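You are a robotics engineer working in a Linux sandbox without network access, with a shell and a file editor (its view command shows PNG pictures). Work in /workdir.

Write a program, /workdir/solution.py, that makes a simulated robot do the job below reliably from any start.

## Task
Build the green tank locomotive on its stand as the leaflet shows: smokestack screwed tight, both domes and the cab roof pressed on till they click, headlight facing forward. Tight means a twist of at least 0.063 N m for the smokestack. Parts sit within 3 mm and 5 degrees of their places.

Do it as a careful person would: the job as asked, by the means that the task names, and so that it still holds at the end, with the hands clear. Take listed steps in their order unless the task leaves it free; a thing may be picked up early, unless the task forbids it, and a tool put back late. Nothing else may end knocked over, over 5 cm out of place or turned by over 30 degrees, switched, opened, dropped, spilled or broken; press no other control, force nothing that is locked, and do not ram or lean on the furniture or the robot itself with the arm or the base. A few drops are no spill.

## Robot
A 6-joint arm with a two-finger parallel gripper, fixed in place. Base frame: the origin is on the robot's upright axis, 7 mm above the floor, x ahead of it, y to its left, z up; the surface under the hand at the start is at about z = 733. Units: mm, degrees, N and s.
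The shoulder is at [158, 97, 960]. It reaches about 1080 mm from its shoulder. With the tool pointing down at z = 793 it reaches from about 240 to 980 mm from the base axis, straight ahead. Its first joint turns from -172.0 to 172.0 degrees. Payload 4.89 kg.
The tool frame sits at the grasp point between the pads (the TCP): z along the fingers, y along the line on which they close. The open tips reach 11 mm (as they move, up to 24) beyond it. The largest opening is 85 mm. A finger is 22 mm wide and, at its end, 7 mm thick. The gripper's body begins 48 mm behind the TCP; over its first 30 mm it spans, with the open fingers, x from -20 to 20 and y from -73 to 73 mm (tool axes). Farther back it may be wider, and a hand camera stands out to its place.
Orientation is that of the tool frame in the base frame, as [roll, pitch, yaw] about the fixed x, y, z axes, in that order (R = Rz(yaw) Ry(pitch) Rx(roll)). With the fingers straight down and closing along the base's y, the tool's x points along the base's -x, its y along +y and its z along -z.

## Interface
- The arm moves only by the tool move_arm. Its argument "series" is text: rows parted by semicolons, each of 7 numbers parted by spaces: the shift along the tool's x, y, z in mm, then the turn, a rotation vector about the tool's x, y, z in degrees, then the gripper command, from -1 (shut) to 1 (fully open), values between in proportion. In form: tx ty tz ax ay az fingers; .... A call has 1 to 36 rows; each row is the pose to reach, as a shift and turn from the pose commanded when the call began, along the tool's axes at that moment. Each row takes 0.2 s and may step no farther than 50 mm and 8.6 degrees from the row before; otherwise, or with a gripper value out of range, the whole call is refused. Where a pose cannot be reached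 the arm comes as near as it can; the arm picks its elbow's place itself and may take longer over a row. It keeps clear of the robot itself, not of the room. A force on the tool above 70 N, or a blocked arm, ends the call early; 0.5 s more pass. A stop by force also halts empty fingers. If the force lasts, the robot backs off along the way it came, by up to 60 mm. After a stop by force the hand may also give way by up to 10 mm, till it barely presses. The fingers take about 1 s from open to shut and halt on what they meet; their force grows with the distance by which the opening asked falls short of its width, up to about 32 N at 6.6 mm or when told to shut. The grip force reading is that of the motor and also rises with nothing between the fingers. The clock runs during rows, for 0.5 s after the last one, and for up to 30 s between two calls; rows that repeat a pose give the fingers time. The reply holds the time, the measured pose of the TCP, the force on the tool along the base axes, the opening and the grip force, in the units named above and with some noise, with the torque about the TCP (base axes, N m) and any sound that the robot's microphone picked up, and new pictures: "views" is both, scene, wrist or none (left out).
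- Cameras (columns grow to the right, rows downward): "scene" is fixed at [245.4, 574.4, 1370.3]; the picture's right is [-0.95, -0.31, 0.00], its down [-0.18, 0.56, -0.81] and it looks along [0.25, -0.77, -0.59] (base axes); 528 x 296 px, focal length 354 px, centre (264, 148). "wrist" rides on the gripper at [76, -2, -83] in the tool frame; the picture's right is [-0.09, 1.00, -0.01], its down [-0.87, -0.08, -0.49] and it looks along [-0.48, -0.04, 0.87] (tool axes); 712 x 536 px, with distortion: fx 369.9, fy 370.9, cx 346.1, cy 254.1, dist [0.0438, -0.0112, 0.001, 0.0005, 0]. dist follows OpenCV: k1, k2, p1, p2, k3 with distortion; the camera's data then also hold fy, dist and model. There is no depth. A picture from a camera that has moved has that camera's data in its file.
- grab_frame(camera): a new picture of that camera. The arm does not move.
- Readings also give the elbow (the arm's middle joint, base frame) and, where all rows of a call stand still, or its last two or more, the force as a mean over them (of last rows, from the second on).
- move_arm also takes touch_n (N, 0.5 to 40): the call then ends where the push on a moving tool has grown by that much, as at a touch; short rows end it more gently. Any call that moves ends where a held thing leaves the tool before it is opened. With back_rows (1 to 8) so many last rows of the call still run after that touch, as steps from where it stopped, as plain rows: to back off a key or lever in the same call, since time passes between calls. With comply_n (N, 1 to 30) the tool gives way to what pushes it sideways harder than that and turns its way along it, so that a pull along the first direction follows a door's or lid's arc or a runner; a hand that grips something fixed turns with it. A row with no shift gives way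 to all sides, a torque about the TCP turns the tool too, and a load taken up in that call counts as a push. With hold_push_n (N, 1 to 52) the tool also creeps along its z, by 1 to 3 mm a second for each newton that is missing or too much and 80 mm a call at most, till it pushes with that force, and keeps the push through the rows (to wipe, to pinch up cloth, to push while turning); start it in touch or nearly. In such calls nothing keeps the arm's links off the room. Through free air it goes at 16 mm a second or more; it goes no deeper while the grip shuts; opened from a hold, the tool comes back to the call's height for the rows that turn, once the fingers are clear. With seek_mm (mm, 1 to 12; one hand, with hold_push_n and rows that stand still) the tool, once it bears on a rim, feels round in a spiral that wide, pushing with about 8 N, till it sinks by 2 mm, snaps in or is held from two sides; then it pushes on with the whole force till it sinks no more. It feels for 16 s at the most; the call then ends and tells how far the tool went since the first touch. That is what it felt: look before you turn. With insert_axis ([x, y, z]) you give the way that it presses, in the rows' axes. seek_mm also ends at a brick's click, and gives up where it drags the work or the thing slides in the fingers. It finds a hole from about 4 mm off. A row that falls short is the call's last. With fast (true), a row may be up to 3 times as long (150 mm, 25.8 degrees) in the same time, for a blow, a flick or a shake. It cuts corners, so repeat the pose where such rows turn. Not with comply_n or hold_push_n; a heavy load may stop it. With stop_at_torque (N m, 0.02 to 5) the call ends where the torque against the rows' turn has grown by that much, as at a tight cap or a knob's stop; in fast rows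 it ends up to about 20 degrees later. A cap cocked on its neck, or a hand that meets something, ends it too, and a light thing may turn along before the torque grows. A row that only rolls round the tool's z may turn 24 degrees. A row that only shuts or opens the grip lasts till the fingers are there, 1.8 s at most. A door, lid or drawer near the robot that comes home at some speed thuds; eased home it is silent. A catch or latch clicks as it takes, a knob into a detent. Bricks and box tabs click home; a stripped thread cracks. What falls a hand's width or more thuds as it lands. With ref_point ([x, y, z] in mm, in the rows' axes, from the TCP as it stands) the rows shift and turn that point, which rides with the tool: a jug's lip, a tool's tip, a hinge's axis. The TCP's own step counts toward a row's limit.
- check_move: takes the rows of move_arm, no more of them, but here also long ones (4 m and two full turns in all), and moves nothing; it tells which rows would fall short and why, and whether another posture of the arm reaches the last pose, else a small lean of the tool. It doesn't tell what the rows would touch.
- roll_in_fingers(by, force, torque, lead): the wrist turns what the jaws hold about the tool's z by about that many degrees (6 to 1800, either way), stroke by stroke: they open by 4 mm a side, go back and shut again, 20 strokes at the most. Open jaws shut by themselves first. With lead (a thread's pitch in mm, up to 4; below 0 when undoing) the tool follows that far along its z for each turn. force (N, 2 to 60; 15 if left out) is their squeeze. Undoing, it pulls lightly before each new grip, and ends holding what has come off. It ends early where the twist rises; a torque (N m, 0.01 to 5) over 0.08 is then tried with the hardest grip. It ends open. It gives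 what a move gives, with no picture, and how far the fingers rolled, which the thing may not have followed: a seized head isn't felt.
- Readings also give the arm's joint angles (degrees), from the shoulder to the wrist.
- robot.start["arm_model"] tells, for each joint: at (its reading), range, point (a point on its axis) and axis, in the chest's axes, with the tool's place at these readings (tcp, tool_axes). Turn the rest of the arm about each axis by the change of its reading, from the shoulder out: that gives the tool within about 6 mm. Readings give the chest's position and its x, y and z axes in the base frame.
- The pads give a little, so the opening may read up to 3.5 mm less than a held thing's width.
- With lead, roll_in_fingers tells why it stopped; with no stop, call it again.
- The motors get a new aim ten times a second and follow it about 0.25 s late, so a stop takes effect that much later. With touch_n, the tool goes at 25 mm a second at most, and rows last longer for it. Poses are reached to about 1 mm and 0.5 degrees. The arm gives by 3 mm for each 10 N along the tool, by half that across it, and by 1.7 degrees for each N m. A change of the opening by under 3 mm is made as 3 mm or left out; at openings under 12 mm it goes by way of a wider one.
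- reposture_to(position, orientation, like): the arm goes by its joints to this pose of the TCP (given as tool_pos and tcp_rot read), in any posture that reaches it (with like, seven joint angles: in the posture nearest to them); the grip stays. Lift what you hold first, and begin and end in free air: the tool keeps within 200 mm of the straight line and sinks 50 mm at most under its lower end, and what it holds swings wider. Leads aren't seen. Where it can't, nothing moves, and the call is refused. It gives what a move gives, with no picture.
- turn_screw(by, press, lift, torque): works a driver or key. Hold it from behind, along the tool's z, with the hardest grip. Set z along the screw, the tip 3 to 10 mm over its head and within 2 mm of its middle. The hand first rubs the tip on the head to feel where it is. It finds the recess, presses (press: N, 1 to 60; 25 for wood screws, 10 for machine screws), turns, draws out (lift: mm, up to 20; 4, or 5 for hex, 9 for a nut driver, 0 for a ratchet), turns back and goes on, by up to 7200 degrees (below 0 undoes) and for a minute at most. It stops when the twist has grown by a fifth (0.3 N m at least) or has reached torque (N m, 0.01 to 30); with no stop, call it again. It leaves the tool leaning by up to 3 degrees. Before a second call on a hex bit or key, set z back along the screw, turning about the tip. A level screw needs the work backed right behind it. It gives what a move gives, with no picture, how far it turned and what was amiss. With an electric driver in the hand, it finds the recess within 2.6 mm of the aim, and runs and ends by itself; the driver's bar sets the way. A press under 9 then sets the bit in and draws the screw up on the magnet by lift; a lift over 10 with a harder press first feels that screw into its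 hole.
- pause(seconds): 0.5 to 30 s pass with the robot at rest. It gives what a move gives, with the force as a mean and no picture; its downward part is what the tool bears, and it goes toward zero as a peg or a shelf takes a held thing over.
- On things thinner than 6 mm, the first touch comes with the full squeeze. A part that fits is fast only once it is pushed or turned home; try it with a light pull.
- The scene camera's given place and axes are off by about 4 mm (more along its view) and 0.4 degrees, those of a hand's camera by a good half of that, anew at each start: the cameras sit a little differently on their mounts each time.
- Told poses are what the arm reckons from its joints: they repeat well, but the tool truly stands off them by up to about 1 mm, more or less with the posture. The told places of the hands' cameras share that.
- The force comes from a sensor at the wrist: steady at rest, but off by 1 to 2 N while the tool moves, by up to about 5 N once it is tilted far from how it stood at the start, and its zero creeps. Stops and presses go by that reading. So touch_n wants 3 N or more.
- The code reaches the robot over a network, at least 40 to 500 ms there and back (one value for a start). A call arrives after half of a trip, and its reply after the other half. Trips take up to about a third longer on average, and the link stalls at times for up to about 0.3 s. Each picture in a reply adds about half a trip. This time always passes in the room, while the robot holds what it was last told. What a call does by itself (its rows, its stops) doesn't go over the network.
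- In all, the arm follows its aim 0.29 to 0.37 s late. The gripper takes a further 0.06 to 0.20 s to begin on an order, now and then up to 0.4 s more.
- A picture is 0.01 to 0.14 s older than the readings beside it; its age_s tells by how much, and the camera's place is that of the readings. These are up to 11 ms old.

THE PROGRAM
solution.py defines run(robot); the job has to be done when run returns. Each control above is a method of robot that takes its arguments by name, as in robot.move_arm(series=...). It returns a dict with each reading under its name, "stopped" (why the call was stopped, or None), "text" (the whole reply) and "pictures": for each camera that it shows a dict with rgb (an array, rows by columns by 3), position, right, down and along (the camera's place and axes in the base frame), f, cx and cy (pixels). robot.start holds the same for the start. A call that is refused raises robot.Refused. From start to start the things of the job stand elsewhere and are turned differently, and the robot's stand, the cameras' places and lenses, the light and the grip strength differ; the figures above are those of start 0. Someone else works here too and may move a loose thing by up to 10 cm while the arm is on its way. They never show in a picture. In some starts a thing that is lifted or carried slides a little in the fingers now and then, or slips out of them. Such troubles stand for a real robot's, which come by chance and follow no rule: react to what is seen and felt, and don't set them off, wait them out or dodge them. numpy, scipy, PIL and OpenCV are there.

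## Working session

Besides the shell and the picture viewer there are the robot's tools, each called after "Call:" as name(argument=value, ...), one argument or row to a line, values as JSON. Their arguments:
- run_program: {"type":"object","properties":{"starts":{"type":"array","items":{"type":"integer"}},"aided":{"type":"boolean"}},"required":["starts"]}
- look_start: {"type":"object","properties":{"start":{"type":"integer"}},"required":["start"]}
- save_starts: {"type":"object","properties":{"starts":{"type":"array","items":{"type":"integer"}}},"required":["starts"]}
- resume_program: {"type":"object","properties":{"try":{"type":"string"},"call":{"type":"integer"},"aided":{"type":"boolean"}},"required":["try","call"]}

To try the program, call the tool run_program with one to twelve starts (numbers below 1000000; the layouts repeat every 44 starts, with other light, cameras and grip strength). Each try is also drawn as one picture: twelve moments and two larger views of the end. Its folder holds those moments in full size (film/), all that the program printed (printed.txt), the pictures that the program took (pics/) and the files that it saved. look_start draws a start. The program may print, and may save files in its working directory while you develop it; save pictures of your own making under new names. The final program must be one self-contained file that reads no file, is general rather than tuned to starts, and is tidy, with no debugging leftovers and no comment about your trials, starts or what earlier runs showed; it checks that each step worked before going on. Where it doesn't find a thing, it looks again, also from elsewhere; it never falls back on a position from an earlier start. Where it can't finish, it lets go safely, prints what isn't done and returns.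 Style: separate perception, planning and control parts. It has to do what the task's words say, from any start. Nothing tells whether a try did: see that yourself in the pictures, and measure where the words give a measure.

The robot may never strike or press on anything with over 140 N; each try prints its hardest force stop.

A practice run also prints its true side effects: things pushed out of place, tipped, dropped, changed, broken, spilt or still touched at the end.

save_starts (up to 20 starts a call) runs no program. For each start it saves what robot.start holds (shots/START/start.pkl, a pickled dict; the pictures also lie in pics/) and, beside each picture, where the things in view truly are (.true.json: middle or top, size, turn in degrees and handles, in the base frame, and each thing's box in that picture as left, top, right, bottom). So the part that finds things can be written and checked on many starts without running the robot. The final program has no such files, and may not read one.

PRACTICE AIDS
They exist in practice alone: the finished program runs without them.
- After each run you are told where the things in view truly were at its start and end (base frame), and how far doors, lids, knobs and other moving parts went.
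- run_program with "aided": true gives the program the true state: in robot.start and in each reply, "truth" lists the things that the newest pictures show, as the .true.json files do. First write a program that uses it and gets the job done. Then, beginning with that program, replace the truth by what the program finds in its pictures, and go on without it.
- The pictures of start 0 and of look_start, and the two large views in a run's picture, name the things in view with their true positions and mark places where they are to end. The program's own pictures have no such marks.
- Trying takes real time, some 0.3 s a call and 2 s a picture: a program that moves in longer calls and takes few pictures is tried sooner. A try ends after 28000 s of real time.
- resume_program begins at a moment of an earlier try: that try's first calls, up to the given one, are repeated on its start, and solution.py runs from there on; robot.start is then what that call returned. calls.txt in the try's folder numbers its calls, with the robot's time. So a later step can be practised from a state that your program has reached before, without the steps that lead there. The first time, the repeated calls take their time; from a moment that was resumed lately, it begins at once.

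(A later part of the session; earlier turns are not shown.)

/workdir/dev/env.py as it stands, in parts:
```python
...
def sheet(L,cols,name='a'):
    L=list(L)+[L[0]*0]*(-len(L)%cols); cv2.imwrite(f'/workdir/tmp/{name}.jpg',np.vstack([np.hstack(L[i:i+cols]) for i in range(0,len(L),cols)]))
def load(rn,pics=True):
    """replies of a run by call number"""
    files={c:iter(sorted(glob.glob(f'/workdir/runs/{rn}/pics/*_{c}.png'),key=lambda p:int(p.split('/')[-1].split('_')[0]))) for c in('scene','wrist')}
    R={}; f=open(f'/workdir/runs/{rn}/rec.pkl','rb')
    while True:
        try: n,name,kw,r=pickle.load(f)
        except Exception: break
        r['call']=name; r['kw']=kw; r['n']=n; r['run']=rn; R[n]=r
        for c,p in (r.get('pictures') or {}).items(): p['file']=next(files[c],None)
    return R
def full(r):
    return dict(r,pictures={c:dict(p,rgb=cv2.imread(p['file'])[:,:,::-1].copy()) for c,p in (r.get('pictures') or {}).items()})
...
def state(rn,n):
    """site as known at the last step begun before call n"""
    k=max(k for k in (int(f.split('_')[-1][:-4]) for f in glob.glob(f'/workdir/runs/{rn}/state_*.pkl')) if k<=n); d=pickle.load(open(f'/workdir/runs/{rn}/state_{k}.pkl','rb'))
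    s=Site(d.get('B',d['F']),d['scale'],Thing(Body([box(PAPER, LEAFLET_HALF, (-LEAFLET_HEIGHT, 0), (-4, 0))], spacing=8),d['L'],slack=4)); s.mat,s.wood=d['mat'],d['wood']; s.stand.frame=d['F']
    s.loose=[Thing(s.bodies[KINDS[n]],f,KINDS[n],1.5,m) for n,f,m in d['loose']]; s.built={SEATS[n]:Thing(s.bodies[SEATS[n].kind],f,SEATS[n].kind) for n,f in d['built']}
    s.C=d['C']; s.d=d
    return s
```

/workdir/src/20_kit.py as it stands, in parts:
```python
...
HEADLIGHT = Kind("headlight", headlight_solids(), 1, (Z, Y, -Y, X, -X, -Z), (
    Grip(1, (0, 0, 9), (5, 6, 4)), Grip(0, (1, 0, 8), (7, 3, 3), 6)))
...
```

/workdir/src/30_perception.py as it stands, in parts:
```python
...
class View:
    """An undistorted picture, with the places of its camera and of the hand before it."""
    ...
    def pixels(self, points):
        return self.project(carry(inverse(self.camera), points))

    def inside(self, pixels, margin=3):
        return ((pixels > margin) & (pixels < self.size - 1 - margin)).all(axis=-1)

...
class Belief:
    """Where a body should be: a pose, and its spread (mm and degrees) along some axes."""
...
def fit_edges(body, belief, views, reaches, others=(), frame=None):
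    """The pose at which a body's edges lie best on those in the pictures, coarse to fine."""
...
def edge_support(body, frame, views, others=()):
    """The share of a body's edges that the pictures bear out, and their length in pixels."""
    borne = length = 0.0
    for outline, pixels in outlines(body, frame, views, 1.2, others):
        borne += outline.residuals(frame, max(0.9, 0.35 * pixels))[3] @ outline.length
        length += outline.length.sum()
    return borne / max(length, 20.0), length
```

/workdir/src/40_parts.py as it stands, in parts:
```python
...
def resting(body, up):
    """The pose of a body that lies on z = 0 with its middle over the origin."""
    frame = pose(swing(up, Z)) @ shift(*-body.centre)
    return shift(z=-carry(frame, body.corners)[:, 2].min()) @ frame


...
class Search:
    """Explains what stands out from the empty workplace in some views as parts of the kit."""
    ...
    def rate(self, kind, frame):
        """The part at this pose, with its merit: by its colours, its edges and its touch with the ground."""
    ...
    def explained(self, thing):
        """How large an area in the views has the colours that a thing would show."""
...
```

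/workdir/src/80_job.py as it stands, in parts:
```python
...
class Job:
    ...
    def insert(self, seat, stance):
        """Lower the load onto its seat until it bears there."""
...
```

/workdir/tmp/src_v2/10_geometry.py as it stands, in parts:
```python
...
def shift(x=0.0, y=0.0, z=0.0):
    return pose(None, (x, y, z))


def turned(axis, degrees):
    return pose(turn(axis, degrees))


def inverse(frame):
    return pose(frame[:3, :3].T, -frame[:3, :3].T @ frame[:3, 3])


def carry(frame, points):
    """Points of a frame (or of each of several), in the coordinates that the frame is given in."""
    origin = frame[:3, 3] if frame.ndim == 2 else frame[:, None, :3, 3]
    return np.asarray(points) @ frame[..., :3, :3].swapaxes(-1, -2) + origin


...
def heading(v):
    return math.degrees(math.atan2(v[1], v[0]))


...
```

Call:
run_program(
  starts=[14,15,20,25,26,27,28,29,30,31,17,1],
)

```text
start 14: the program ran to its end; ended at 1384 s after 500 calls; force stops 0; side effects: none; picture: runs/032_start14/film.png
truly, at the start (base frame, mm): red driving wheelset middle [635.0, -440.0, 755.0], turned 114.0 degrees; red driving wheelset middle [621.0, -322.0, 755.0], turned -29.0 degrees; red driving wheelset middle [727.0, -446.0, 755.0], turned 27.0 degrees; can motor middle [428.0, -318.0, 758.0], turned -2.0 degrees; cylinder block middle [-16.0, -619.0, 751.0], turned 49.0 degrees; running board middle [306.0, -471.0, 752.0], turned 37.0 degrees; side tank middle [325.0, -352.0, 751.0], turned 83.0 degrees; side tank middle [504.0, -284.0, 754.0], turned 56.0 degrees; green boiler middle [31.0, -733.0, 760.0], turned -16.0 degrees; green cab middle [182.0, -698.0, 763.0], turned -95.0 degrees; coal bunker middle [683.0, -493.0, 754.0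], turned 109.0 degrees; cab roof middle [61.0, -593.0, 749.0], turned 131.0 degrees; smokestack middle [116.0, -785.0, 749.0], turned 143.0 degrees; brass steam dome middle [196.0, -797.0, 751.0], turned -130.0 degrees
truly, at the end (base frame, mm): red driving wheelset middle [413.0, -549.0, 772.0], turned 32.0 degrees; red driving wheelset middle [354.0, -584.0, 772.0], turned -148.0 degrees; red driving wheelset middle [383.0, -566.0, 772.0], turned 32.0 degrees; cylinder block middle [438.0, -533.0, 777.0], turned 32.0 degrees; running board middle [380.0, -568.0, 786.0], turned -148.0 degrees; side tank middle [390.0, -588.0, 804.0], turned 33.0 degrees; side tank middle [366.0, -550.0, 804.0], turned 30.0 degrees; green boiler middle [401.0, -555.0, 813.0], turned -149.0 degrees; green cab middle [334.0, -597.0, 813.0], turned -148.0 degrees; coal bunker middle [309.0, -612.0, 803.0], turned -148.0 degrees; red headlight middle [448.0, -528.0, 834.0], turned -148.0 degrees; cab roof middle [334.0, -597.0, 837.0], turned -148.0 degrees; smokestack middle [432.0, -537.0, 838.0], turned 11.0 degrees; green sand dome middle [403.0, -554.0, 834.0], turned -20.0 degrees; brass steam dome middle [373.0, -572.0, 836.0], turned -131.0 degrees; locomotive frame stand middle [380.0, -568.0, 770.0], turned -148.0 degrees
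The locomotive is built.

start 15: the program ran to its end; ended at 1201 s after 432 calls; force stops 0; side effects: none; picture: runs/032_start15/film.png
truly, at the start (base frame, mm): red driving wheelset middle [716.0, -398.0, 762.0], turned 150.0 degrees; red driving wheelset middle [482.0, -235.0, 762.0], turned -57.0 degrees; red driving wheelset middle [702.0, -130.0, 762.0], turned -32.0 degrees; can motor middle [383.0, -404.0, 766.0], turned -125.0 degrees; cylinder block middle [808.0, -293.0, 758.0], turned -40.0 degrees; running board middle [446.0, -391.0, 759.0], turned 68.0 degrees; side tank middle [660.0, -446.0, 762.0], turned -109.0 degrees; side tank middle [650.0, -237.0, 762.0], turned 102.0 degrees; green boiler middle [579.0, -574.0, 771.0], turned -112.0 degrees; green cab middle [423.0, -707.0, 771.0], turned 59.0 degrees; coal bunker middle [402.0, -625.0, 761.0], turned -116.0 degrees; red headlight middle [305.0, -499.0, 755.0], turned 113.0 degrees; cab roof middle [343.0, -752.0, 756.0], turned 66.0 degrees; smokestack middle [270.0, -635.0, 756.0], turned 32.0 degrees; green sand dome middle [211.0, -616.0, 756.0], turned -127.0 degrees; brass steam dome middle [225.0, -549.0, 758.0], turned -128.0 degrees
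truly, at the end (base frame, mm): red driving wheelset middle [564.0, -440.0, 780.0], turned 49.0 degrees; red driving wheelset middle [541.0, -468.0, 780.0], turned -131.0 degrees; red driving wheelset middle [518.0, -495.0, 780.0], turned -131.0 degrees; cylinder block middle [584.0, -416.0, 785.0], turned -130.0 degrees; running board middle [538.0, -470.0, 795.0], turned -131.0 degrees; side tank middle [554.0, -487.0, 813.0], turned -130.0 degrees; side tank middle [519.0, -456.0, 813.0], turned 48.0 degrees; green boiler middle [554.0, -451.0, 823.0], turned -131.0 degrees; green cab middle [501.0, -513.0, 823.0], turned 49.0 degrees; coal bunker middle [482.0, -536.0, 813.0], turned 49.0 degrees; red headlight middle [592.0, -408.0, 844.0], turned -131.0 degrees; cab roof middle [501.0, -513.0, 848.0], turned 49.0 degrees; smokestack middle [579.0, -422.0, 849.0], turned -153.0 degrees; green sand dome middle [556.0, -449.0, 845.0], turned -103.0 degrees; brass steam dome middle [532.0, -476.0, 847.0], turned -121.0 degrees; locomotive frame stand middle [538.0, -470.0, 778.0], turned -131.0 degrees
The locomotive is built.

start 20: the program ran to its end; ended at 1440 s after 485 calls; force stops 0; side effects: none; picture: runs/032_start20/film.png
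truly, at the start (base frame, mm): red driving wheelset middle [459.0, -529.0, 763.0], turned 34.0 degrees; red driving wheelset middle [512.0, -478.0, 763.0], turned -58.0 degrees; red driving wheelset middle [563.0, -332.0, 763.0], turned -176.0 degrees; can motor middle [669.0, -184.0, 767.0], turned 123.0 degrees; cylinder block middle [52.0, -498.0, 759.0], turned -93.0 degrees; running board middle [368.0, -316.0, 760.0], turned 22.0 degrees; side tank middle [717.0, -357.0, 763.0], turned -17.0 degrees; side tank middle [567.0, -150.0, 763.0], turned 145.0 degrees; green boiler middle [282.0, -662.0, 772.0], turned -149.0 degrees; green cab middle [133.0, -470.0, 772.0], turned -159.0 degrees; coal bunker middle [623.0, -259.0, 762.0], turned 15.0 degrees; red headlight middle [213.0, -581.0, 756.0], turned -59.0 degrees; cab roof middle [245.0, -526.0, 757.0], turned -43.0 degrees; smokestack middle [387.0, -590.0, 757.0], turned -154.0 degrees; green sand dome middle [290.0, -585.0, 757.0], turned 172.0 degrees; locomotive frame stand middle [449.0, -440.0, 778.0], turned -145.0 degrees
truly, at the end (base frame, mm): red driving wheelset middle [482.0, -418.0, 781.0], turned 35.0 degrees; red driving wheelset middle [452.0, -438.0, 781.0], turned 35.0 degrees; red driving wheelset middle [423.0, -458.0, 781.0], turned -145.0 degrees; cylinder block middle [507.0, -400.0, 786.0], turned -145.0 degrees; running board middle [449.0, -440.0, 796.0], turned -145.0 degrees; side tank middle [460.0, -461.0, 814.0], turned 36.0 degrees; side tank middle [434.0, -423.0, 814.0], turned -147.0 degrees; green boiler middle [469.0, -426.0, 823.0], turned -146.0 degrees; green cab middle [403.0, -473.0, 823.0], turned -145.0 degrees; coal bunker middle [379.0, -489.0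, 813.0], turned -145.0 degrees; red headlight middle [517.0, -395.0, 845.0], turned -146.0 degrees; cab roof middle [403.0, -473.0, 848.0], turned 35.0 degrees; smokestack middle [501.0, -405.0, 849.0], turned -4.0 degrees; green sand dome middle [471.0, -424.0, 845.0], turned -172.0 degrees; brass steam dome middle [442.0, -444.0, 847.0], turned 10.0 degrees; locomotive frame stand middle [449.0, -440.0, 778.0], turned -145.0 degrees
The locomotive is built.

start 25: the program ran to its end; ended at 1292 s after 460 calls; force stops 0; side effects: none; picture: runs/032_start25/film.png
truly, at the start (base frame, mm): red driving wheelset middle [488.0, -116.0, 754.0], turned -173.0 degrees; red driving wheelset middle [404.0, -69.0, 750.0], turned -137.0 degrees; red driving wheelset middle [519.0, -395.0, 754.0], turned -117.0 degrees; can motor middle [605.0, -107.0, 757.0], turned 136.0 degrees; cylinder block middle [160.0, -432.0, 750.0], turned -46.0 degrees; running board middle [393.0, -251.0, 751.0], turned 56.0 degrees; side tank middle [473.0, -50.0, 754.0], turned 12.0 degrees; side tank middle [569.0, 9.0, 754.0], turned 99.0 degrees; green boiler middle [316.0, -587.0, 763.0], turned 90.0 degrees; green cab middle [384.0, -539.0, 763.0], turned 89.0 degrees; coal bunker middle [324.0, -242.0, 753.0], turned -46.0 degrees; red headlight middle [255.0, -299.0, 747.0], turned 11.0 degrees; cab roof middle [147.0, -604.0, 745.0], turned 134.0 degrees; smokestack middle [277.0, -491.0, 748.0], turned -60.0 degrees; green sand dome middle [289.0, -393.0, 748.0], turned -28.0 degrees; brass steam dome middle [194.0, -385.0, 750.0], turned -159.0 degrees
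truly, at the end (base frame, mm): red driving wheelset middle [468.0, -339.0, 771.0], turned -128.0 degrees; red driving wheelset middle [491.0, -312.0, 771.0], turned -128.0 degrees; red driving wheelset middle [447.0, -367.0, 771.0], turned -128.0 degrees; cylinder block middle [510.0, -287.0, 777.0], turned 53.0 degrees; running board middle [467.0, -342.0, 786.0], turned -128.0 degrees; side tank middle [447.0, -329.0, 804.0], turned 51.0 degrees; side tank middle [484.0, -358.0, 804.0], turned 52.0 degrees; green boiler middle [482.0, -322.0, 814.0], turned -129.0 degrees; green cab middle [432.0, -386.0, 814.0], turned 52.0 degrees; coal bunker middle [414.0, -409.0, 804.0], turned 52.0 degrees; red headlight middle [517.0, -279.0, 835.0], turned -129.0 degrees; cab roof middle [432.0, -386.0, 839.0], turned -128.0 degrees; smokestack middle [506.0, -293.0, 840.0], turned -91.0 degrees; green sand dome middle [483.0, -320.0, 836.0], turned -27.0 degrees; brass steam dome middle [461.0, -348.0, 838.0], turned -155.0 degrees; locomotive frame stand middle [466.0, -342.0, 769.0], turned -128.0 degrees
The locomotive is built.

start 26: the program ran to its end; ended at 1254 s after 457 calls; force stops 0; side effects: none; picture: runs/032_start26/film.png
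truly, at the start (base frame, mm): red driving wheelset middle [695.0, -43.0, 762.0], turned -48.0 degrees; red driving wheelset middle [381.0, -209.0, 758.0], turned -81.0 degrees; red driving wheelset middle [657.0, -335.0, 758.0], turned 81.0 degrees; can motor middle [420.0, -202.0, 765.0], turned 59.0 degrees; cylinder block middle [792.0, -168.0, 750.0], turned 164.0 degrees; running board middle [441.0, -280.0, 759.0], turned -140.0 degrees; side tank middle [535.0, -61.0, 761.0], turned -74.0 degrees; side tank middle [608.0, 3.0, 761.0], turned -83.0 degrees; green boiler middle [219.0, -592.0, 762.0], turned -32.0 degrees; green cab middle [350.0, -696.0, 762.0], turned 146.0 degrees; coal bunker middle [286.0, -455.0, 761.0], turned -18.0 degrees; red headlight middle [580.0, -408.0, 755.0], turned 135.0 degrees; cab roof middle [429.0, -456.0, 756.0], turned -164.0 degrees; smokestack middle [377.0, -642.0, 756.0], turned 0.0 degrees; brass steam dome middle [232.0, -512.0, 758.0], turned 120.0 degrees; tank locomotive kit board middle [501.0, -309.0, 747.0], turned -124.0 degrees
truly, at the end (base frame, mm): red driving wheelset middle [522.0, -359.0, 778.0], turned -124.0 degrees; red driving wheelset middle [561.0, -304.0, 778.0], turned -124.0 degrees; red driving wheelset middle [542.0, -332.0, 778.0], turned 56.0 degrees; cylinder block middle [577.0, -280.0, 783.0], turned -124.0 degrees; running board middle [539.0, -334.0, 792.0], turned -125.0 degrees; side tank middle [557.0, -348.0, 809.0], turned -123.0 degrees; side tank middle [520.0, -323.0, 809.0], turned -126.0 degrees; green boiler middle [553.0, -315.0, 818.0], turned -125.0 degrees; green cab middle [510.0, -378.0, 818.0], turned -124.0 degrees; coal bunker middle [494.0, -400.0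, 809.0], turned 56.0 degrees; red headlight middle [584.0, -271.0, 839.0], turned -125.0 degrees; cab roof middle [510.0, -378.0, 842.0], turned -124.0 degrees; smokestack middle [573.0, -285.0, 843.0], turned -155.0 degrees; green sand dome middle [554.0, -313.0, 839.0], turned -81.0 degrees; brass steam dome middle [535.0, -340.0, 841.0], turned 118.0 degrees; locomotive frame stand middle [540.0, -334.0, 776.0], turned -124.0 degrees
The locomotive is built.

start 27: the program ran to its end; ended at 1264 s after 485 calls; force stops 0; side effects: none; picture: runs/032_start27/film.png
truly, at the start (base frame, mm): red driving wheelset middle [568.0, -142.0, 771.0], turned -139.0 degrees; red driving wheelset middle [610.0, -189.0, 771.0], turned 70.0 degrees; red driving wheelset middle [363.0, -193.0, 771.0], turned -168.0 degrees; cylinder block middle [240.0, -526.0, 767.0], turned 28.0 degrees; running board middle [383.0, -289.0, 768.0], turned 58.0 degrees; side tank middle [251.0, -266.0, 768.0], turned -72.0 degrees; side tank middle [662.0, -85.0, 771.0], turned 70.0 degrees; green boiler middle [143.0, -582.0, 780.0], turned 133.0 degrees; green cab middle [269.0, -433.0, 780.0], turned -57.0 degrees; coal bunker middle [722.0, -113.0, 770.0], turned 87.0 degrees; cab roof middle [98.0, -469.0, 765.0], turned 86.0 degrees; smokestack middle [218.0, -377.0, 765.0], turned -100.0 degrees; locomotive frame stand middle [455.0, -353.0, 786.0], turned -130.0 degrees; tank locomotive kit board middle [418.0, -321.0, 756.0], turned -130.0 degrees
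truly, at the end (base frame, mm): red driving wheelset middle [457.0, -350.0, 788.0], turned -130.0 degrees; red driving wheelset middle [434.0, -377.0, 788.0], turned 50.0 degrees; red driving wheelset middle [480.0, -323.0, 788.0], turned -130.0 degrees; cylinder block middle [500.0, -301.0, 794.0], turned 50.0 degrees; running board middle [455.0, -353.0, 803.0], turned -130.0 degrees; side tank middle [471.0, -370.0, 821.0], turned -132.0 degrees; side tank middle [436.0, -340.0, 821.0], turned 48.0 degrees; green boiler middle [471.0, -334.0, 830.0], turned -131.0 degrees; green cab middle [420.0, -395.0, 830.0], turned 49.0 degrees; coal bunker middle [400.0, -417.0, 821.0], turned -130.0 degrees; red headlight middle [507.0, -292.0, 852.0], turned -131.0 degrees; cab roof middle [420.0, -395.0, 855.0], turned 49.0 degrees; smokestack middle [495.0, -306.0, 856.0], turned -169.0 degrees; green sand dome middle [473.0, -332.0, 852.0], turned -49.0 degrees; brass steam dome middle [450.0, -359.0, 854.0], turned 60.0 degrees; locomotive frame stand middle [455.0, -353.0, 786.0], turned -130.0 degrees
The locomotive is built.

start 28: the program ran to its end; ended at 1238 s after 444 calls; force stops 0; side effects: none; picture: runs/032_start28/film.png
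truly, at the start (base frame, mm): red driving wheelset middle [643.0, -145.0, 759.0], turned 100.0 degrees; red driving wheelset middle [793.0, -173.0, 759.0], turned 135.0 degrees; red driving wheelset middle [839.0, -103.0, 759.0], turned 114.0 degrees; can motor middle [523.0, -119.0, 762.0], turned 82.0 degrees; cylinder block middle [667.0, -317.0, 755.0], turned 145.0 degrees; running board middle [474.0, -253.0, 756.0], turned 62.0 degrees; side tank middle [768.0, -10.0, 758.0], turned 98.0 degrees; side tank middle [675.0, -29.0, 758.0], turned -128.0 degrees; green boiler middle [471.0, -528.0, 768.0], turned 173.0 degrees; green cab middle [337.0, -613.0, 768.0], turned -101.0 degrees; coal bunker middle [392.0, -446.0, 758.0], turned 139.0 degrees; cab roof middle [250.0, -525.0, 752.0], turned -22.0 degrees; smokestack middle [579.0, -436.0, 752.0], turned 127.0 degrees; green sand dome middle [337.0, -393.0, 752.0], turned 141.0 degrees; brass steam dome middle [508.0, -86.0, 754.0], turned -135.0 degrees; tank locomotive kit board middle [537.0, -293.0, 743.0], turned -125.0 degrees
truly, at the end (base frame, mm): red driving wheelset middle [600.0, -290.0, 776.0], turned 55.0 degrees; red driving wheelset middle [580.0, -319.0, 776.0], turned 55.0 degrees; red driving wheelset middle [559.0, -348.0, 776.0], turned 55.0 degrees; cylinder block middle [618.0, -264.0, 781.0], turned 55.0 degrees; running board middle [577.0, -322.0, 791.0], turned -125.0 degrees; side tank middle [557.0, -310.0, 809.0], turned 53.0 degrees; side tank middle [595.0, -338.0, 809.0], turned -125.0 degrees; green boiler middle [591.0, -301.0, 819.0], turned -126.0 degrees; green cab middle [545.0, -368.0, 819.0], turned -126.0 degrees; coal bunker middle [527.0, -392.0,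 809.0], turned -125.0 degrees; red headlight middle [624.0, -255.0, 841.0], turned -126.0 degrees; cab roof middle [545.0, -368.0, 844.0], turned 54.0 degrees; smokestack middle [613.0, -270.0, 845.0], turned -103.0 degrees; green sand dome middle [592.0, -299.0, 841.0], turned 158.0 degrees; brass steam dome middle [572.0, -328.0, 843.0], turned -155.0 degrees; locomotive frame stand middle [577.0, -322.0, 774.0], turned -125.0 degrees
The locomotive is built.

start 29: the program ran to its end; ended at 2420 s after 1134 calls; force stops 0; side effects: none; picture: runs/032_start29/film.png
truly, at the start (base frame, mm): red driving wheelset middle [621.0, 4.0, 766.0], turned -25.0 degrees; red driving wheelset middle [681.0, -393.0, 766.0], turned 13.0 degrees; red driving wheelset middle [497.0, -157.0, 762.0], turned -90.0 degrees; can motor middle [626.0, -202.0, 769.0], turned -36.0 degrees; cylinder block middle [783.0, -85.0, 762.0], turned -168.0 degrees; running board middle [507.0, -332.0, 763.0], turned -123.0 degrees; side tank middle [706.0, -89.0, 765.0], turned 83.0 degrees; side tank middle [479.0, -241.0, 765.0], turned -120.0 degrees; green boiler middle [524.0, -703.0, 771.0], turned 96.0 degrees; green cab middle [285.0, -640.0, 771.0], turned -16.0 degrees; coal bunker middle [341.0, -396.0, 757.0], turned 158.0 degrees; red headlight middle [364.0, -644.0, 759.0], turned -59.0 degrees; cab roof middle [307.0, -531.0, 760.0], turned 155.0 degrees; smokestack middle [569.0, -601.0, 760.0], turned -164.0 degrees; green sand dome middle [433.0, -581.0, 760.0], turned 84.0 degrees; brass steam dome middle [321.0, -487.0, 762.0], turned -72.0 degrees
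truly, at the end (base frame, mm): red driving wheelset middle [588.0, -395.0, 782.0], turned -121.0 degrees; red driving wheelset middle [606.0, -366.0, 782.0], turned 59.0 degrees; red driving wheelset middle [623.0, -337.0, 782.0], turned -121.0 degrees; cylinder block middle [638.0, -312.0, 787.0], turned -121.0 degrees; running board middle [604.0, -369.0, 797.0], turned -121.0 degrees; side tank middle [584.0, -359.0, 814.0], turned 59.0 degrees; side tank middle [621.0, -382.0, 814.0], turned -121.0 degrees; green boiler middle [616.0, -349.0, 823.0], turned -122.0 degrees; green cab middle [576.0, -415.0, 823.0], turned 59.0 degrees; coal bunker middle [562.0, -438.0, 813.0], turned -121.0 degrees; red headlight middle [462.0, -382.0, 759.0], turned -149.0 degrees; cab roof middle [576.0, -415.0, 847.0], turned -121.0 degrees; smokestack middle [635.0, -318.0, 848.0], turned 62.0 degrees; green sand dome middle [617.0, -347.0, 844.0], turned 102.0 degrees; brass steam dome middle [599.0, -375.0, 846.0], turned -47.0 degrees; locomotive frame stand middle [604.0, -369.0, 780.0], turned -121.0 degrees
Not done: the headlight could not be put on: it would not go on; still to be put on: headlight.

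start 30: the program ran to its end; ended at 1339 s after 456 calls; force stops 0; side effects: none; picture: runs/032_start30/film.png
truly, at the start (base frame, mm): red driving wheelset middle [679.0, -136.0, 756.0], turned -153.0 degrees; red driving wheelset middle [474.0, -52.0, 756.0], turned 128.0 degrees; red driving wheelset middle [475.0, -216.0, 756.0], turned -82.0 degrees; can motor middle [589.0, -330.0, 759.0], turned -155.0 degrees; cylinder block middle [578.0, -35.0, 751.0], turned 171.0 degrees; running board middle [357.0, -302.0, 752.0], turned 41.0 degrees; side tank middle [539.0, 3.0, 755.0], turned -122.0 degrees; side tank middle [592.0, -137.0, 755.0], turned 81.0 degrees; green boiler middle [168.0, -634.0, 764.0], turned 174.0 degrees; green cab middle [541.0, -381.0, 764.0], turned -103.0 degrees; coal bunker middle [278.0, -235.0, 754.0], turned -149.0 degrees; red headlight middle [250.0, -388.0, 748.0], turned 52.0 degrees; cab roof middle [152.0, -373.0, 749.0], turned 173.0 degrees; smokestack middle [387.0, -174.0, 749.0], turned -145.0 degrees; green sand dome middle [95.0, -436.0, 749.0], turned 177.0 degrees; brass steam dome middle [99.0, -529.0, 751.0], turned 142.0 degrees
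truly, at the end (base frame, mm): red driving wheelset middle [438.0, -354.0, 773.0], turned -133.0 degrees; red driving wheelset middle [413.0, -380.0, 773.0], turned 47.0 degrees; red driving wheelset middle [462.0, -328.0, 773.0], turned -133.0 degrees; cylinder block middle [483.0, -305.0, 778.0], turned 47.0 degrees; running board middle [435.0, -357.0, 788.0], turned -133.0 degrees; side tank middle [417.0, -343.0, 806.0], turned -134.0 degrees; side tank middle [451.0, -375.0, 806.0], turned 47.0 degrees; green boiler middle [452.0, -339.0, 816.0], turned -134.0 degrees; green cab middle [397.0, -399.0, 816.0], turned -133.0 degrees; coal bunker middle [376.0, -420.0, 806.0], turned 47.0 degrees; red headlight middle [491.0, -297.0, 838.0], turned -134.0 degrees; cab roof middle [397.0, -399.0, 841.0], turned -133.0 degrees; smokestack middle [479.0, -311.0, 842.0], turned 136.0 degrees; green sand dome middle [454.0, -337.0, 838.0], turned -141.0 degrees; brass steam dome middle [429.0, -363.0, 840.0], turned 144.0 degrees; locomotive frame stand middle [435.0, -357.0, 771.0], turned -133.0 degrees
The locomotive is built.

start 31: the program ran to its end; ended at 1343 s after 459 calls; force stops 0; side effects: none; picture: runs/032_start31/film.png
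truly, at the start (base frame, mm): red driving wheelset middle [645.0, -166.0, 768.0], turned 48.0 degrees; red driving wheelset middle [565.0, -228.0, 768.0], turned 37.0 degrees; red driving wheelset middle [690.0, -441.0, 768.0], turned 134.0 degrees; can motor middle [719.0, -114.0, 771.0], turned -93.0 degrees; cylinder block middle [623.0, -108.0, 764.0], turned -29.0 degrees; running board middle [483.0, -311.0, 765.0], turned 8.0 degrees; side tank middle [762.0, -365.0, 768.0], turned -125.0 degrees; side tank middle [819.0, -143.0, 768.0], turned -137.0 degrees; green boiler middle [393.0, -735.0, 777.0], turned -13.0 degrees; green cab middle [395.0, -447.0, 777.0], turned 87.0 degrees; coal bunker middle [505.0, -633.0, 767.0], turned 7.0 degrees; cab roof middle [323.0, -580.0, 762.0], turned 2.0 degrees
truly, at the end (base frame, mm): red driving wheelset middle [560.0, -454.0, 785.0], turned 49.0 degrees; red driving wheelset middle [583.0, -427.0, 785.0], turned 49.0 degrees; red driving wheelset middle [606.0, -402.0, 785.0], turned 49.0 degrees; cylinder block middle [626.0, -379.0, 790.0], turned -131.0 degrees; running board middle [581.0, -431.0, 800.0], turned -131.0 degrees; side tank middle [562.0, -417.0, 817.0], turned -131.0 degrees; side tank middle [597.0, -447.0, 817.0], turned -130.0 degrees; green boiler middle [597.0, -412.0, 827.0], turned -132.0 degrees; green cab middle [545.0, -472.0, 827.0], turned 48.0 degrees; coal bunker middle [526.0, -494.0, 817.0], turned -131.0 degrees; red headlight middle [633.0, -371.0, 848.0], turned -132.0 degrees; cab roof middle [545.0, -472.0, 851.0], turned 48.0 degrees; smokestack middle [621.0, -385.0, 852.0], turned 8.0 degrees; green sand dome middle [598.0, -410.0, 848.0], turned 92.0 degrees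; brass steam dome middle [575.0, -436.0, 850.0], turned -118.0 degrees; locomotive frame stand middle [581.0, -431.0, 783.0], turned -131.0 degrees
The locomotive is built.

start 17: the program ran to its end; ended at 1364 s after 476 calls; force stops 0; side effects: none; picture: runs/032_start17/film.png
truly, at the start (base frame, mm): red driving wheelset middle [888.0, -108.0, 768.0], turned -53.0 degrees; red driving wheelset middle [579.0, -167.0, 768.0], turned 12.0 degrees; red driving wheelset middle [581.0, -281.0, 768.0], turned -99.0 degrees; can motor middle [756.0, -106.0, 772.0], turned -105.0 degrees; cylinder block middle [643.0, -226.0, 764.0], turned -170.0 degrees; running board middle [453.0, -315.0, 761.0], turned -141.0 degrees; side tank middle [671.0, -36.0, 768.0], turned -144.0 degrees; side tank middle [683.0, -196.0, 768.0], turned -73.0 degrees; green boiler middle [581.0, -636.0, 777.0], turned -123.0 degrees; green cab middle [343.0, -604.0, 777.0], turned -172.0 degrees; coal bunker middle [369.0, -481.0, 767.0], turned 123.0 degrees; cab roof middle [438.0, -512.0, 762.0], turned 98.0 degrees; smokestack middle [738.0, -375.0, 762.0], turned -47.0 degrees
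truly, at the end (base frame, mm): red driving wheelset middle [639.0, -393.0, 785.0], turned -125.0 degrees; red driving wheelset middle [660.0, -365.0, 785.0], turned 55.0 degrees; red driving wheelset middle [679.0, -337.0, 785.0], turned -124.0 degrees; cylinder block middle [696.0, -313.0, 790.0], turned 55.0 degrees; running board middle [657.0, -368.0, 800.0], turned -125.0 degrees; side tank middle [675.0, -382.0, 817.0], turned -125.0 degrees; side tank middle [638.0, -357.0, 817.0], turned -125.0 degrees; green boiler middle [671.0, -348.0, 826.0], turned -126.0 degrees; green cab middle [626.0, -413.0, 826.0], turned -125.0 degrees; coal bunker middle [610.0, -436.0, 817.0], turned -125.0 degrees; red headlight middle [703.0, -303.0, 847.0], turned -125.0 degrees; cab roof middle [626.0, -413.0, 851.0], turned -125.0 degrees; smokestack middle [692.0, -318.0, 852.0], turned -88.0 degrees; green sand dome middle [672.0, -346.0, 848.0], turned 149.0 degrees; brass steam dome middle [652.0, -374.0, 850.0], turned -76.0 degrees; locomotive frame stand middle [657.0, -368.0, 783.0], turned -125.0 degrees
The locomotive is built.

start 1: the program ran to its end; ended at 1338 s after 453 calls; force stops 0; side effects: none; picture: runs/032_start1/film.png
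truly, at the start (base frame, mm): red driving wheelset middle [791.0, -356.0, 752.0], turned -131.0 degrees; red driving wheelset middle [785.0, -136.0, 756.0], turned 122.0 degrees; red driving wheelset middle [771.0, -6.0, 756.0], turned 122.0 degrees; can motor middle [532.0, -230.0, 760.0], turned -79.0 degrees; cylinder block middle [605.0, -82.0, 747.0], turned 76.0 degrees; running board middle [450.0, -403.0, 753.0], turned -133.0 degrees; side tank middle [880.0, -90.0, 756.0], turned -168.0 degrees; side tank middle [797.0, -43.0, 756.0], turned 177.0 degrees; green boiler middle [495.0, -523.0, 765.0], turned -46.0 degrees; green cab middle [297.0, -492.0, 762.0], turned 132.0 degrees; coal bunker middle [398.0, -644.0, 755.0], turned 25.0 degrees; red headlight middle [571.0, -465.0, 749.0], turned 29.0 degrees; cab roof middle [414.0, -564.0, 750.0], turned -106.0 degrees; smokestack middle [777.0, -256.0, 749.0], turned 19.0 degrees; green sand dome middle [709.0, -188.0, 750.0], turned -22.0 degrees; brass steam dome middle [516.0, -675.0, 752.0], turned -111.0 degrees
truly, at the end (base frame, mm): red driving wheelset middle [693.0, -322.0, 774.0], turned -126.0 degrees; red driving wheelset middle [671.0, -352.0, 774.0], turned 54.0 degrees; red driving wheelset middle [650.0, -381.0, 774.0], turned 54.0 degrees; cylinder block middle [711.0, -298.0, 779.0], turned 53.0 degrees; running board middle [669.0, -355.0, 789.0], turned -126.0 degrees; side tank middle [649.0, -343.0, 807.0], turned -128.0 degrees; side tank middle [687.0, -371.0, 807.0], turned -125.0 degrees; green boiler middle [684.0, -334.0, 816.0], turned -127.0 degrees; green cab middle [636.0, -401.0, 816.0], turned -126.0 degrees; coal bunker middle [618.0, -425.0, 807.0], turned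 -127.0 degrees; red headlight middle [718.0, -288.0, 838.0], turned -127.0 degrees; cab roof middle [636.0, -401.0, 842.0], turned -126.0 degrees; smokestack middle [707.0, -304.0, 843.0], turned -164.0 degrees; green sand dome middle [685.0, -332.0, 839.0], turned -39.0 degrees; brass steam dome middle [664.0, -361.0, 841.0], turned -101.0 degrees; locomotive frame stand middle [670.0, -355.0, 771.0], turned -126.0 degrees
The locomotive is built.
```

```bash
cd /workdir && python dev/rep.py 032 | grep -v "^  smokestack 0@[0-9]* : rolled T[0-9.]* | tw T[0-9.]*$" | grep -v "^  headlight 0@[0-9]* : heading" | grep -v "^  headlight [2-9]" | cut -c1-260
```

```text
== 032_start1 calibrated 0.99 [-2.82  1.    0.37] 0.53 END 453 1326.21 MB 377 cpu 90.61
  cab 0@212 : located 0.37 [-333.72  220.23   19.76] [-0.27 -0.05  0.96]
  smokestack 0@253 : regrasp | regrasp | rolled 480.0 | tw 22.6 | rolled 480.0 | tw 22.3 | rolled T266.0 | tw T13.91
  sand dome 0@332 : seated sand dome 0.47 0.75 0.39 242.11 | seated sand dome 0.7 1.01 0.42 365.12 | REASSESS 0.42 0.03 [(0.46, array([1.7, 6.8]))]
== 032_start14 calibrated 0.95 [ 0.54 -1.95 -2.15] 0.54 END 500 1280.48 MB 345 cpu 94.6
  cylinder block 0@88 : regrasp
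  motor 0@124 : low [0.1 0.5 7.7] [ 0. -0.4 9.3] [-0.6 0.1 -0.6]
  boiler 0@212 : low [ 0.2 -0.1 13.6] [-0.6 0.1 0.2]
  smokestack 0@278 : regrasp | regrasp | rolled 480.0 | tw 22.3 | rolled 480.0 | tw 22.3 | rolled T136.0 | tw T12.5
  sand dome 0@357 : seated sand dome 0.7 0.25 0.45 229.76 | seated sand dome 1.25 0.54 0.4 348.43 | REASSESS 0.4 0.01 [(0.5, array([2.6, 8.5]))] | seated sand dome 0.39 0.33 0.43 227.77 | seated sand dome 0.56 0.69 0.43 352.09 | REASSESS 0.43 0.02 [(0.44, arra
  headlight 0@447 : DRAW out -1.7 29.69 | heading [(0.39, 167), (0.11, 51), (0.27, 77), (0.0, 26)] | seated sand dome 0.25 0.34 0.45 229.53 | seated sand dome 0.55 0.86 0.41 352.34 | REASSESS 0.41 0.02 [(0.43, array([1. , 7.5]))]
== 032_start15 calibrated 0.99 [ 0.12  0.6  -6.54] 0.54 END 432 1225.28 MB 358 cpu 76.78
  smokestack 0@254 : regrasp | rolled 480.0 | tw 22.1 | rolled 480.0 | tw 22.3 | rolled T231.0 | tw T10.6 | model [ 0.3  0.1 -0.7] 0.52
== 032_start17 calibrated 0.95 [ 1.45  2.12 -0.91] 0.55 END 476 1252.78 MB 330 cpu 85.62
  cylinder block 0@88 : SETBACK it no longer lies where it was
  cab 0@228 : low [ 0.8 -0.2 4.7] [-0.7 -0.1 6.1] [ 0.9 0.6 -0.2]
  smokestack 0@274 : regrasp | regrasp | rolled 480.0 | tw 22.6 | rolled 480.0 | tw T20.1
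  steam dome 0@378 : SUNK [-0.1 -0.6  0.2] [0.56, 0.68, 0.75]
== 032_start20 calibrated 0.98 [-0.24 -0.42 -4.36] 0.63 END 485 1406.25 MB 363 cpu 108.82
  rear wheelset 0@28 : SETBACK it no longer lies where it was
  middle wheelset 0@63 : regrasp
  cylinder block 0@119 : regrasp
  smokestack 0@301 : regrasp | rolled 480.0 | tw 22.5 | rolled 480.0 | tw 22.3 | rolled T267.0 | tw T10.91
== 032_start25 calibrated 0.98 [-2.8   0.15  2.52] 0.6 END 460 1375.95 MB 389 cpu 143.8
  cab 0@213 : low [ 0.9 -0.1 4.4] [1. 0.1 4.9] [0.9 0.2 0. ]
  coal bunker 0@238 : SUNK [-0.1 -0.3  1.7] [0.53, 0.62, 0.65]
  smokestack 0@258 : regrasp | rolled 480.0 | tw 22.3 | rolled 480.0 | tw 22.3 | rolled T94.0 | tw T12.59 | model [-0.3 -1.  -0.3] 0.59
  sand dome 0@321 : seated sand dome 0.26 0.36 0.46 213.46 | seated sand dome 0.85 1.07 0.46 322.06 | REASSESS 0.46 0.02 [(0.5, array([1.1, 4.6]))]
== 032_start26 calibrated 0.93 [-1.5  -1.28  0.25] 0.58 END 457 1244.2 MB 348 cpu 96.63
  front wheelset 0@68 : regrasp
  cab 0@228 : located 0.41 [-438.58  -45.27   13.58] [-0.  0.  1.]
  smokestack 0@268 : regrasp | rolled 480.0 | tw 22.1 | rolled 480.0 | tw 22.1 | rolled T269.0 | tw T8.11 | model [-0.6 -0.1 -0.8] 0.59
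  sand dome 0@331 : seated sand dome 0.48 0.08 0.44 207.63 | seated sand dome 0.52 0.27 0.47 322.01 | REASSESS 0.47 0.03 [(0.49, array([1. , 7.6]))]
== 032_start27 calibrated 0.97 [-2.98 -0.05 -0.27] 0.56 END 485 1200.68 MB 358 cpu 99.48
  smokestack 0@254 : regrasp | regrasp | rolled 480.0 | tw 22.5 | rolled T436.0 | tw T0.32
  sand dome 0@328 : SUNK [0.1 0.9 0. ] [0.45, 0.57, 0.58] | seated sand dome 0.51 0.3 0.45 229.47 | seated sand dome 0.23 0.82 0.35 333.62 | REASSESS 0.35 0.03 [(0.38, array([1.4, 4.7]))] | seated sand dome 0.38 0.3 0.43 228.82 | seated sand dome 0.54 0.3 0.37
  steam dome 0@369 : SETBACK the fingers did not close on it
== 032_start28 calibrated 0.99 [-2.95 -0.97 -5.19] 0.67 END 444 1155.89 MB 371 cpu 79.98
  smokestack 0@253 : regrasp | regrasp | rolled 480.0 | tw 21.8 | rolled T385.0 | tw T13.5
  headlight 0@409 : SUNK [ 0.1  3.  -0. ] [0.34, 0.63, 0.64] | low [-0.5 -0.3 7.5] [0.8 0.4 1.5] | heading [(0.48, 215), (0.21, 89), (0.36, 114), (0.0, 53)]
== 032_start29 calibrated 0.93 [ 0.2   0.45 -2.77] 0.57 END 1134 2509.06 MB 394 cpu 126.51
  front wheelset 0@68 : located 0.41 [134.95 213.13  10.1 ] [-0.5  -0.26  0.82]
  boiler 0@190 : low [-0.4 -0.1 12.7] [ 0.8 0.2 -0.1]
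  cab 0@216 : located 0.36 [-425.05  141.41   18.98] [-0.05 -0.16  0.99] | low [ 0.1 -0.3 5. ] [-0.1 0.6 -0.2]
  coal bunker 0@239 : SUNK [-0.  -0.6  1.3] [0.36, 0.49, 0.52]
  smokestack 0@259 : regrasp | regrasp | rolled 480.0 | tw 22.2 | rolled 480.0 | tw 22.31 | rolled T65.0 | tw T15.8
  sand dome 0@338 : seated sand dome 0.58 0.39 0.37 201.73 | seated sand dome 0.69 0.59 0.37 301.55 | REASSESS 0.37 0.02 [(0.43, array([ 1.4, 16.3]))] | seated sand dome 0.47 0.24 0.45 200.82 | seated sand dome 0.27 0.25 0.41 300.08 | REASSESS 0.41 0.02 [(0.44
  headlight 0@435 : SETBACK the arm fell short of its aim (stopped in row 15: the held thing left the tool; the commanded pose is now the measured one)
  headlight 1@447 : SETBACK it does not sit in the fingers as planned
== 032_start30 calibrated 0.99 [ 0.95  1.5  -1.82] 0.69 END 456 1323.56 MB 338 cpu 97.78
  found 15
  cylinder block 0@88 : low [-0.5 0.3 5.3] [-0.3 0.4 0.2]
  smokestack 0@274 : regrasp | rolled 480.0 | tw 22.4 | rolled 480.0 | tw 22.4 | rolled T126.0 | tw T13.4
== 032_start31 calibrated 0.96 [-2.47 -0.68  3.12] 0.54 END 459 1400.39 MB 353 cpu 123.04
  boiler 0@191 : low [-0.3 0.2 13.3] [ 0.7 -0.6 12.7] [0.4 0.3 0.2]
  coal bunker 0@238 : SETBACK it no longer lies where it was
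  smokestack 0@274 : regrasp | rolled 480.0 | tw 22.3 | rolled 480.0 | tw 22.2 | rolled T231.0 | tw T12.6
```

```bash
cd /workdir && awk '/^headlight 0/{f=1} f{print; c++} c>32{exit}' runs/032_start29/log.txt | cut -c1-150
```

```text
headlight 0 call 435 1152.5
  former 0.64 0.64 [0.14 0.74]
 located 0.64 [-385.33   66.72    7.93] [-0.  0.  1.]
 plan 11.19 0.7 1.17 27.19 27.19 [-0.    0.   -1.    4.   -0.   27.16]
  grip 11.19 11.2 40.6 [-0.9 -0.6  0.7] [0.18 0.28 0.39]
  hand [-0.03  0.01 -0.04 -0.1   0.34  0.5 ] [ 0.    0.03 -0.06 -0.16  0.53  0.57] [0.55 0.55 0.55] 
SETBACK the arm fell short of its aim (stopped in row 15: the held thing left the tool; the commanded pose is now the measured one)
headlight 1 call 447 1181.3
  model [-0.03  0.02  0.04] 0.6 9403.73
  seated left side tank 0.31 0.46 0.72 896.12
  seated right side tank 0.76 1.3 0.66 573.17
  seated coal bunker 0.24 1.85 0.74 260.08
  hunted [('headlight', 0.58)]
  former 0.53 0.53 [0.18 1.03]
 located 0.52 [-213.48   22.61    8.36] [ 0.01 -0.01  1.  ]
 plan 11.19 0.98 2.26 27.19 27.19 [-0.   -0.   -1.    4.    0.   27.16]
  grip 11.19 13.2 50.0 [-0.7 -0.6  0.5] [-0.04  0.16 -0.19]
  hand [-0.12  0.06 -0.08 -0.   -0.43  0.61] [-0.09  0.07 -0.13 -0.01 -0.86  0.68] [0.25 0.25 0.25] 
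SETBACK it does not sit in the fingers as planned
headlight 2 call 465 1220.8
  model [-0.18 -0.05  0.03] 0.58 9383.67
  seated left side tank 0.33 0.37 0.68 905.19
  seated right side tank 0.66 0.83 0.66 564.85
  seated coal bunker 0.18 1.97 0.74 258.75
  hunted [('headlight', 0.63)]
  former 0.52 0.53 [0.13 0.72]
 located 0.53 [-214.33   22.98    8.15] [0.02 0.   1.  ]
 plan 11.19 0.7 3.3 27.19 27.19 [ 0.   -0.   -1.    4.    0.   27.16]
  grip 11.19 11.2 40.4 [-0.9 -0.6  0.7] [0.2  0.5  0.28]
  hand [-0.42  0.26 -0.04  0.02  0.19  0.4 ] [-0.49  0.32  0.04  0.03  0.35  0.45] [0.48 0.49 0.49] 
  hand [ 0.14  0.04  0.13  0.01 -0.02  0.01] [ 1.02  0.03 -0.78  0.1  18.02 -0.06] [0.36 0.39 0.43] 
  host [ 0.22  0.41  0.08 -0.06 -0.01 -0.66] [   0.68 1360.99]
  lowered [0.27 0.28 5.82] [-1.  -0.6  0.7] 
```

```bash
cd /workdir && cat > tmp/q.py <<'E'
import sys; sys.path.insert(0,'dev')
from env import *
rn='032_start29'; R=load(rn); s=state(rn,436); L=[]
def crop(n,P):
    v=View(full(R[n]),correction=s.C); p=carry(s.board.frame,np.array(P)*s.scale); c=v.pixels(p)
    if not v.inside(c): return
    N=240; z=N/2/(17*v.focal/np.linalg.norm(p-v.camera[:3,3])); im=(255*(v.rgb[:,:,::-1]/255)**0.7).astype(np.uint8)
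    im=cv2.warpAffine(im,np.array([[z,0,N/2-c[0]*z],[0,z,N/2-c[1]*z]]),(N,N),flags=cv2.INTER_CUBIC); cv2.putText(im,str(n),(2,14),0,0.5,(255,0,255),1); L.append(im)
for n in range(436,445):
    if R[n].get('pictures'): crop(n,(-385.3,66.7,8))
for n in range(453,486):
    if R[n].get('pictures'): crop(n,(-214,22.8,8))
sheet(L[:18],6)
E
python tmp/q.py; awk '/^headlight 2/{f=1} f' runs/032_start29/log.txt | grep -E "SETBACK|grip|located|pushed" | cut -c1-110 | head -24
```

```text
 located 0.53 [-214.33   22.98    8.15] [0.02 0.   1.  ]
  grip 11.19 11.2 40.4 [-0.9 -0.6  0.7] [0.2  0.5  0.28]
  pushed [-0.28 -1.34  5.71] [-1.2  0.1  0.7] 
  pushed [ 2.43 -0.9   5.6 ] [-1.1 -0.3  0.7] 
  pushed [ 0.33 -2.5   5.67] [-0.9 -0.8  0.7] 
SETBACK it would not go on
 located 0.49 [-91.8  118.56   8.47] [0.01 0.01 1.  ]
  grip 11.19 13.2 55.4 [-1.3 -0.2  0.6] [ 0.44 -0.12  0.04]
  pushed [-0.75  0.28  5.98] [-0.5 -0.6  1.1] 
  pushed [-1.48 -1.91  5.88] [-0.8 -0.4  0.8] 
  pushed [1.73 1.33 5.89] [-1.2 -0.2  0.9] 
SETBACK it would not go on
 located 0.48 [-91.58 120.77   7.91] [0. 0. 1.]
  grip 11.19 11.2 41.2 [-1.4  0.   0.3] [ 0.13 -0.13 -0.24]
  pushed [-1.69 -1.31  5.4 ] [-1.5  0.1  0.8] 
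  pushed [0.75 1.83 5.46] [-1.5  0.5  0.9] 
  pushed [ 1.59 -2.29  5.39] [-1.3  0.3  1. ] 
SETBACK it would not go on
 located 0.48 [-91.56 119.89   8.45] [0.01 0.   1.  ]
  grip 11.19 12.8 53.9 [-1.6  0.4  0.7] [-0.08 -0.19 -0.35]
  pushed [0.12 0.61 5.88] [-1.3  0.3  1.1] 
  pushed [-2.08 -0.3   5.88] [-1.3  0.4  1.2] 
  pushed [-0.14 -3.01  6.17] [-1.3  0.   0.9] 
SETBACK it would not go on
```

View /workdir/tmp/a.jpg

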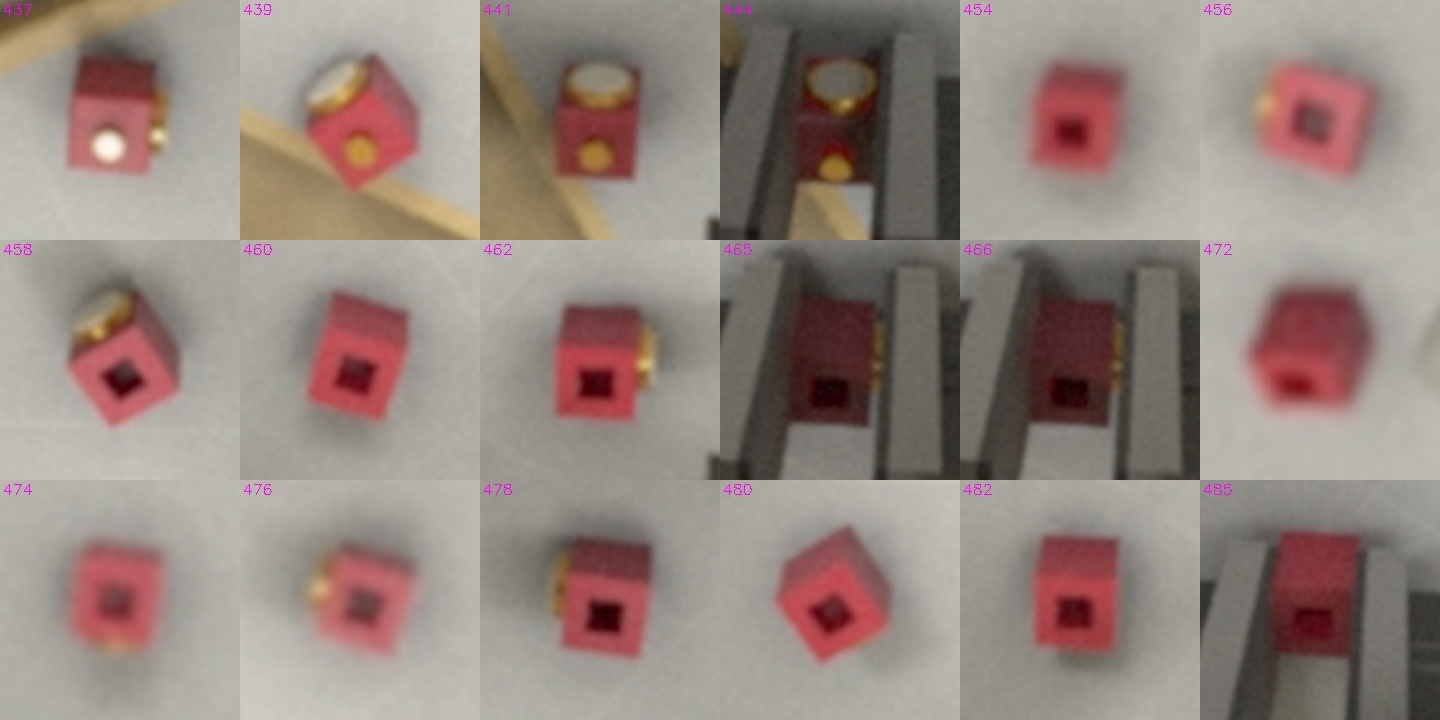

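```bash
cd /workdir && sed -n 100,225p src/10_geometry.py | grep -n -A12 "^def box\|def cast" | head -60; cat > tmp/q.py <<'E'
import sys; sys.path.insert(0,'dev')
from env import *
rn='032_start29'; R=load(rn); s=state(rn,436); L=[]; s.loose=[]
V=[View(full(R[n]),correction=s.C) for n in (478,480,482)]
S=Search(s,V[:2]); body=s.bodies[HEADLIGHT]
for up in (Z,-Z):
  for a in range(0,360,90):
    best=[]
    for da in range(0,90,15):
      for dz in (0,-2.7):
        F=s.board.frame@shift(-214.3*s.scale,23*s.scale,dz)@turned(Z,a+da)@resting(body,up)
        F=fit_edges(body,Belief(F,(3,3,3,1,1,10)),V,(3,2,1.2)); best.append((edge_support(body,F,V)[0],F))
    e,F=max(best,key=lambda b:b[0]); t=S.rate(HEADLIGHT,F); G=inverse(s.board.frame)@F
    print(up[2],round(heading(G[:3,0])),round(e,2),round(t.merit,2),round(S.explained(t)),G[:3,3]/s.scale)
E
python tmp/q.py
```

```text
29:def box(material, xs, ys, zs, bevel=None):
30-    """A box; bevel = (at low x, at high x, at both y, height) draws its top in."""
31-    xs, ys, zs = (span(0, v) if np.isscalar(v) else v for v in (xs, ys, zs))
32-    if bevel is None:
33-        return Solid(material, np.array(list(itertools.product(xs, ys, zs)), float))
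34-    low, high, side, height = bevel
35-    lower = itertools.product(xs, ys, (zs[0], zs[1] - height))
36-    top = itertools.product((xs[0] + low, xs[1] - high), (ys[0] + side, ys[1] - side), zs[1:])
37-    return Solid(material, np.array([*lower, *top], float))
38-
39-
40-def lathe(material, axis, centre, profile, facets=24):
41-    """A turned solid along axis 0, 1 or 2; profile lists (place along the axis, radius)."""
--
91:    def cast(self, origins, directions):
92-        """Depth, material (-1 where nothing is hit) and surface normal for each ray."""
93-        directions = np.asarray(directions, np.float32)
94-        origins = np.broadcast_to(np.asarray(origins, np.float32), directions.shape)
95-        depth = np.full(len(directions), np.inf, np.float32)
96-        material, normal = np.full(len(directions), -1), np.zeros_like(directions)
97-        enter, leave = -np.inf, np.inf
98-        bounds = self.bounds.astype(np.float32)
99-        for k in range(3):
100-            rate = 1 / (directions[:, k] + np.float32(1e-12))
101-            a, b = ((bounds[:, side, k, None] - origins[:, k]) * rate for side in (0, 1))
102-            enter, leave = np.maximum(enter, np.minimum(a, b)), np.minimum(leave, np.maximum(a, b))
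103-        for solid, planes, near in zip(self.solids, self.planes, enter <= leave):
1.0 35 0.57 0.43 243 [-213.67   23.48   -0.2 ]
1.0 125 0.61 0.42 228 [-213.58   23.54   -0.19]
1.0 -145 0.7 0.53 271 [-213.58   23.55   -0.3 ]
1.0 -55 0.63 0.45 246 [-213.6    23.52   -0.27]
-1.0 -145 0.83 0.5 282 [-213.45   23.64   13.62]
-1.0 -55 0.7 0.42 264 [-213.43   23.55   13.49]
-1.0 35 0.56 0.35 261 [-213.55   23.61   13.75]
-1.0 125 0.65 0.35 248 [-213.49   23.63   13.51]
```

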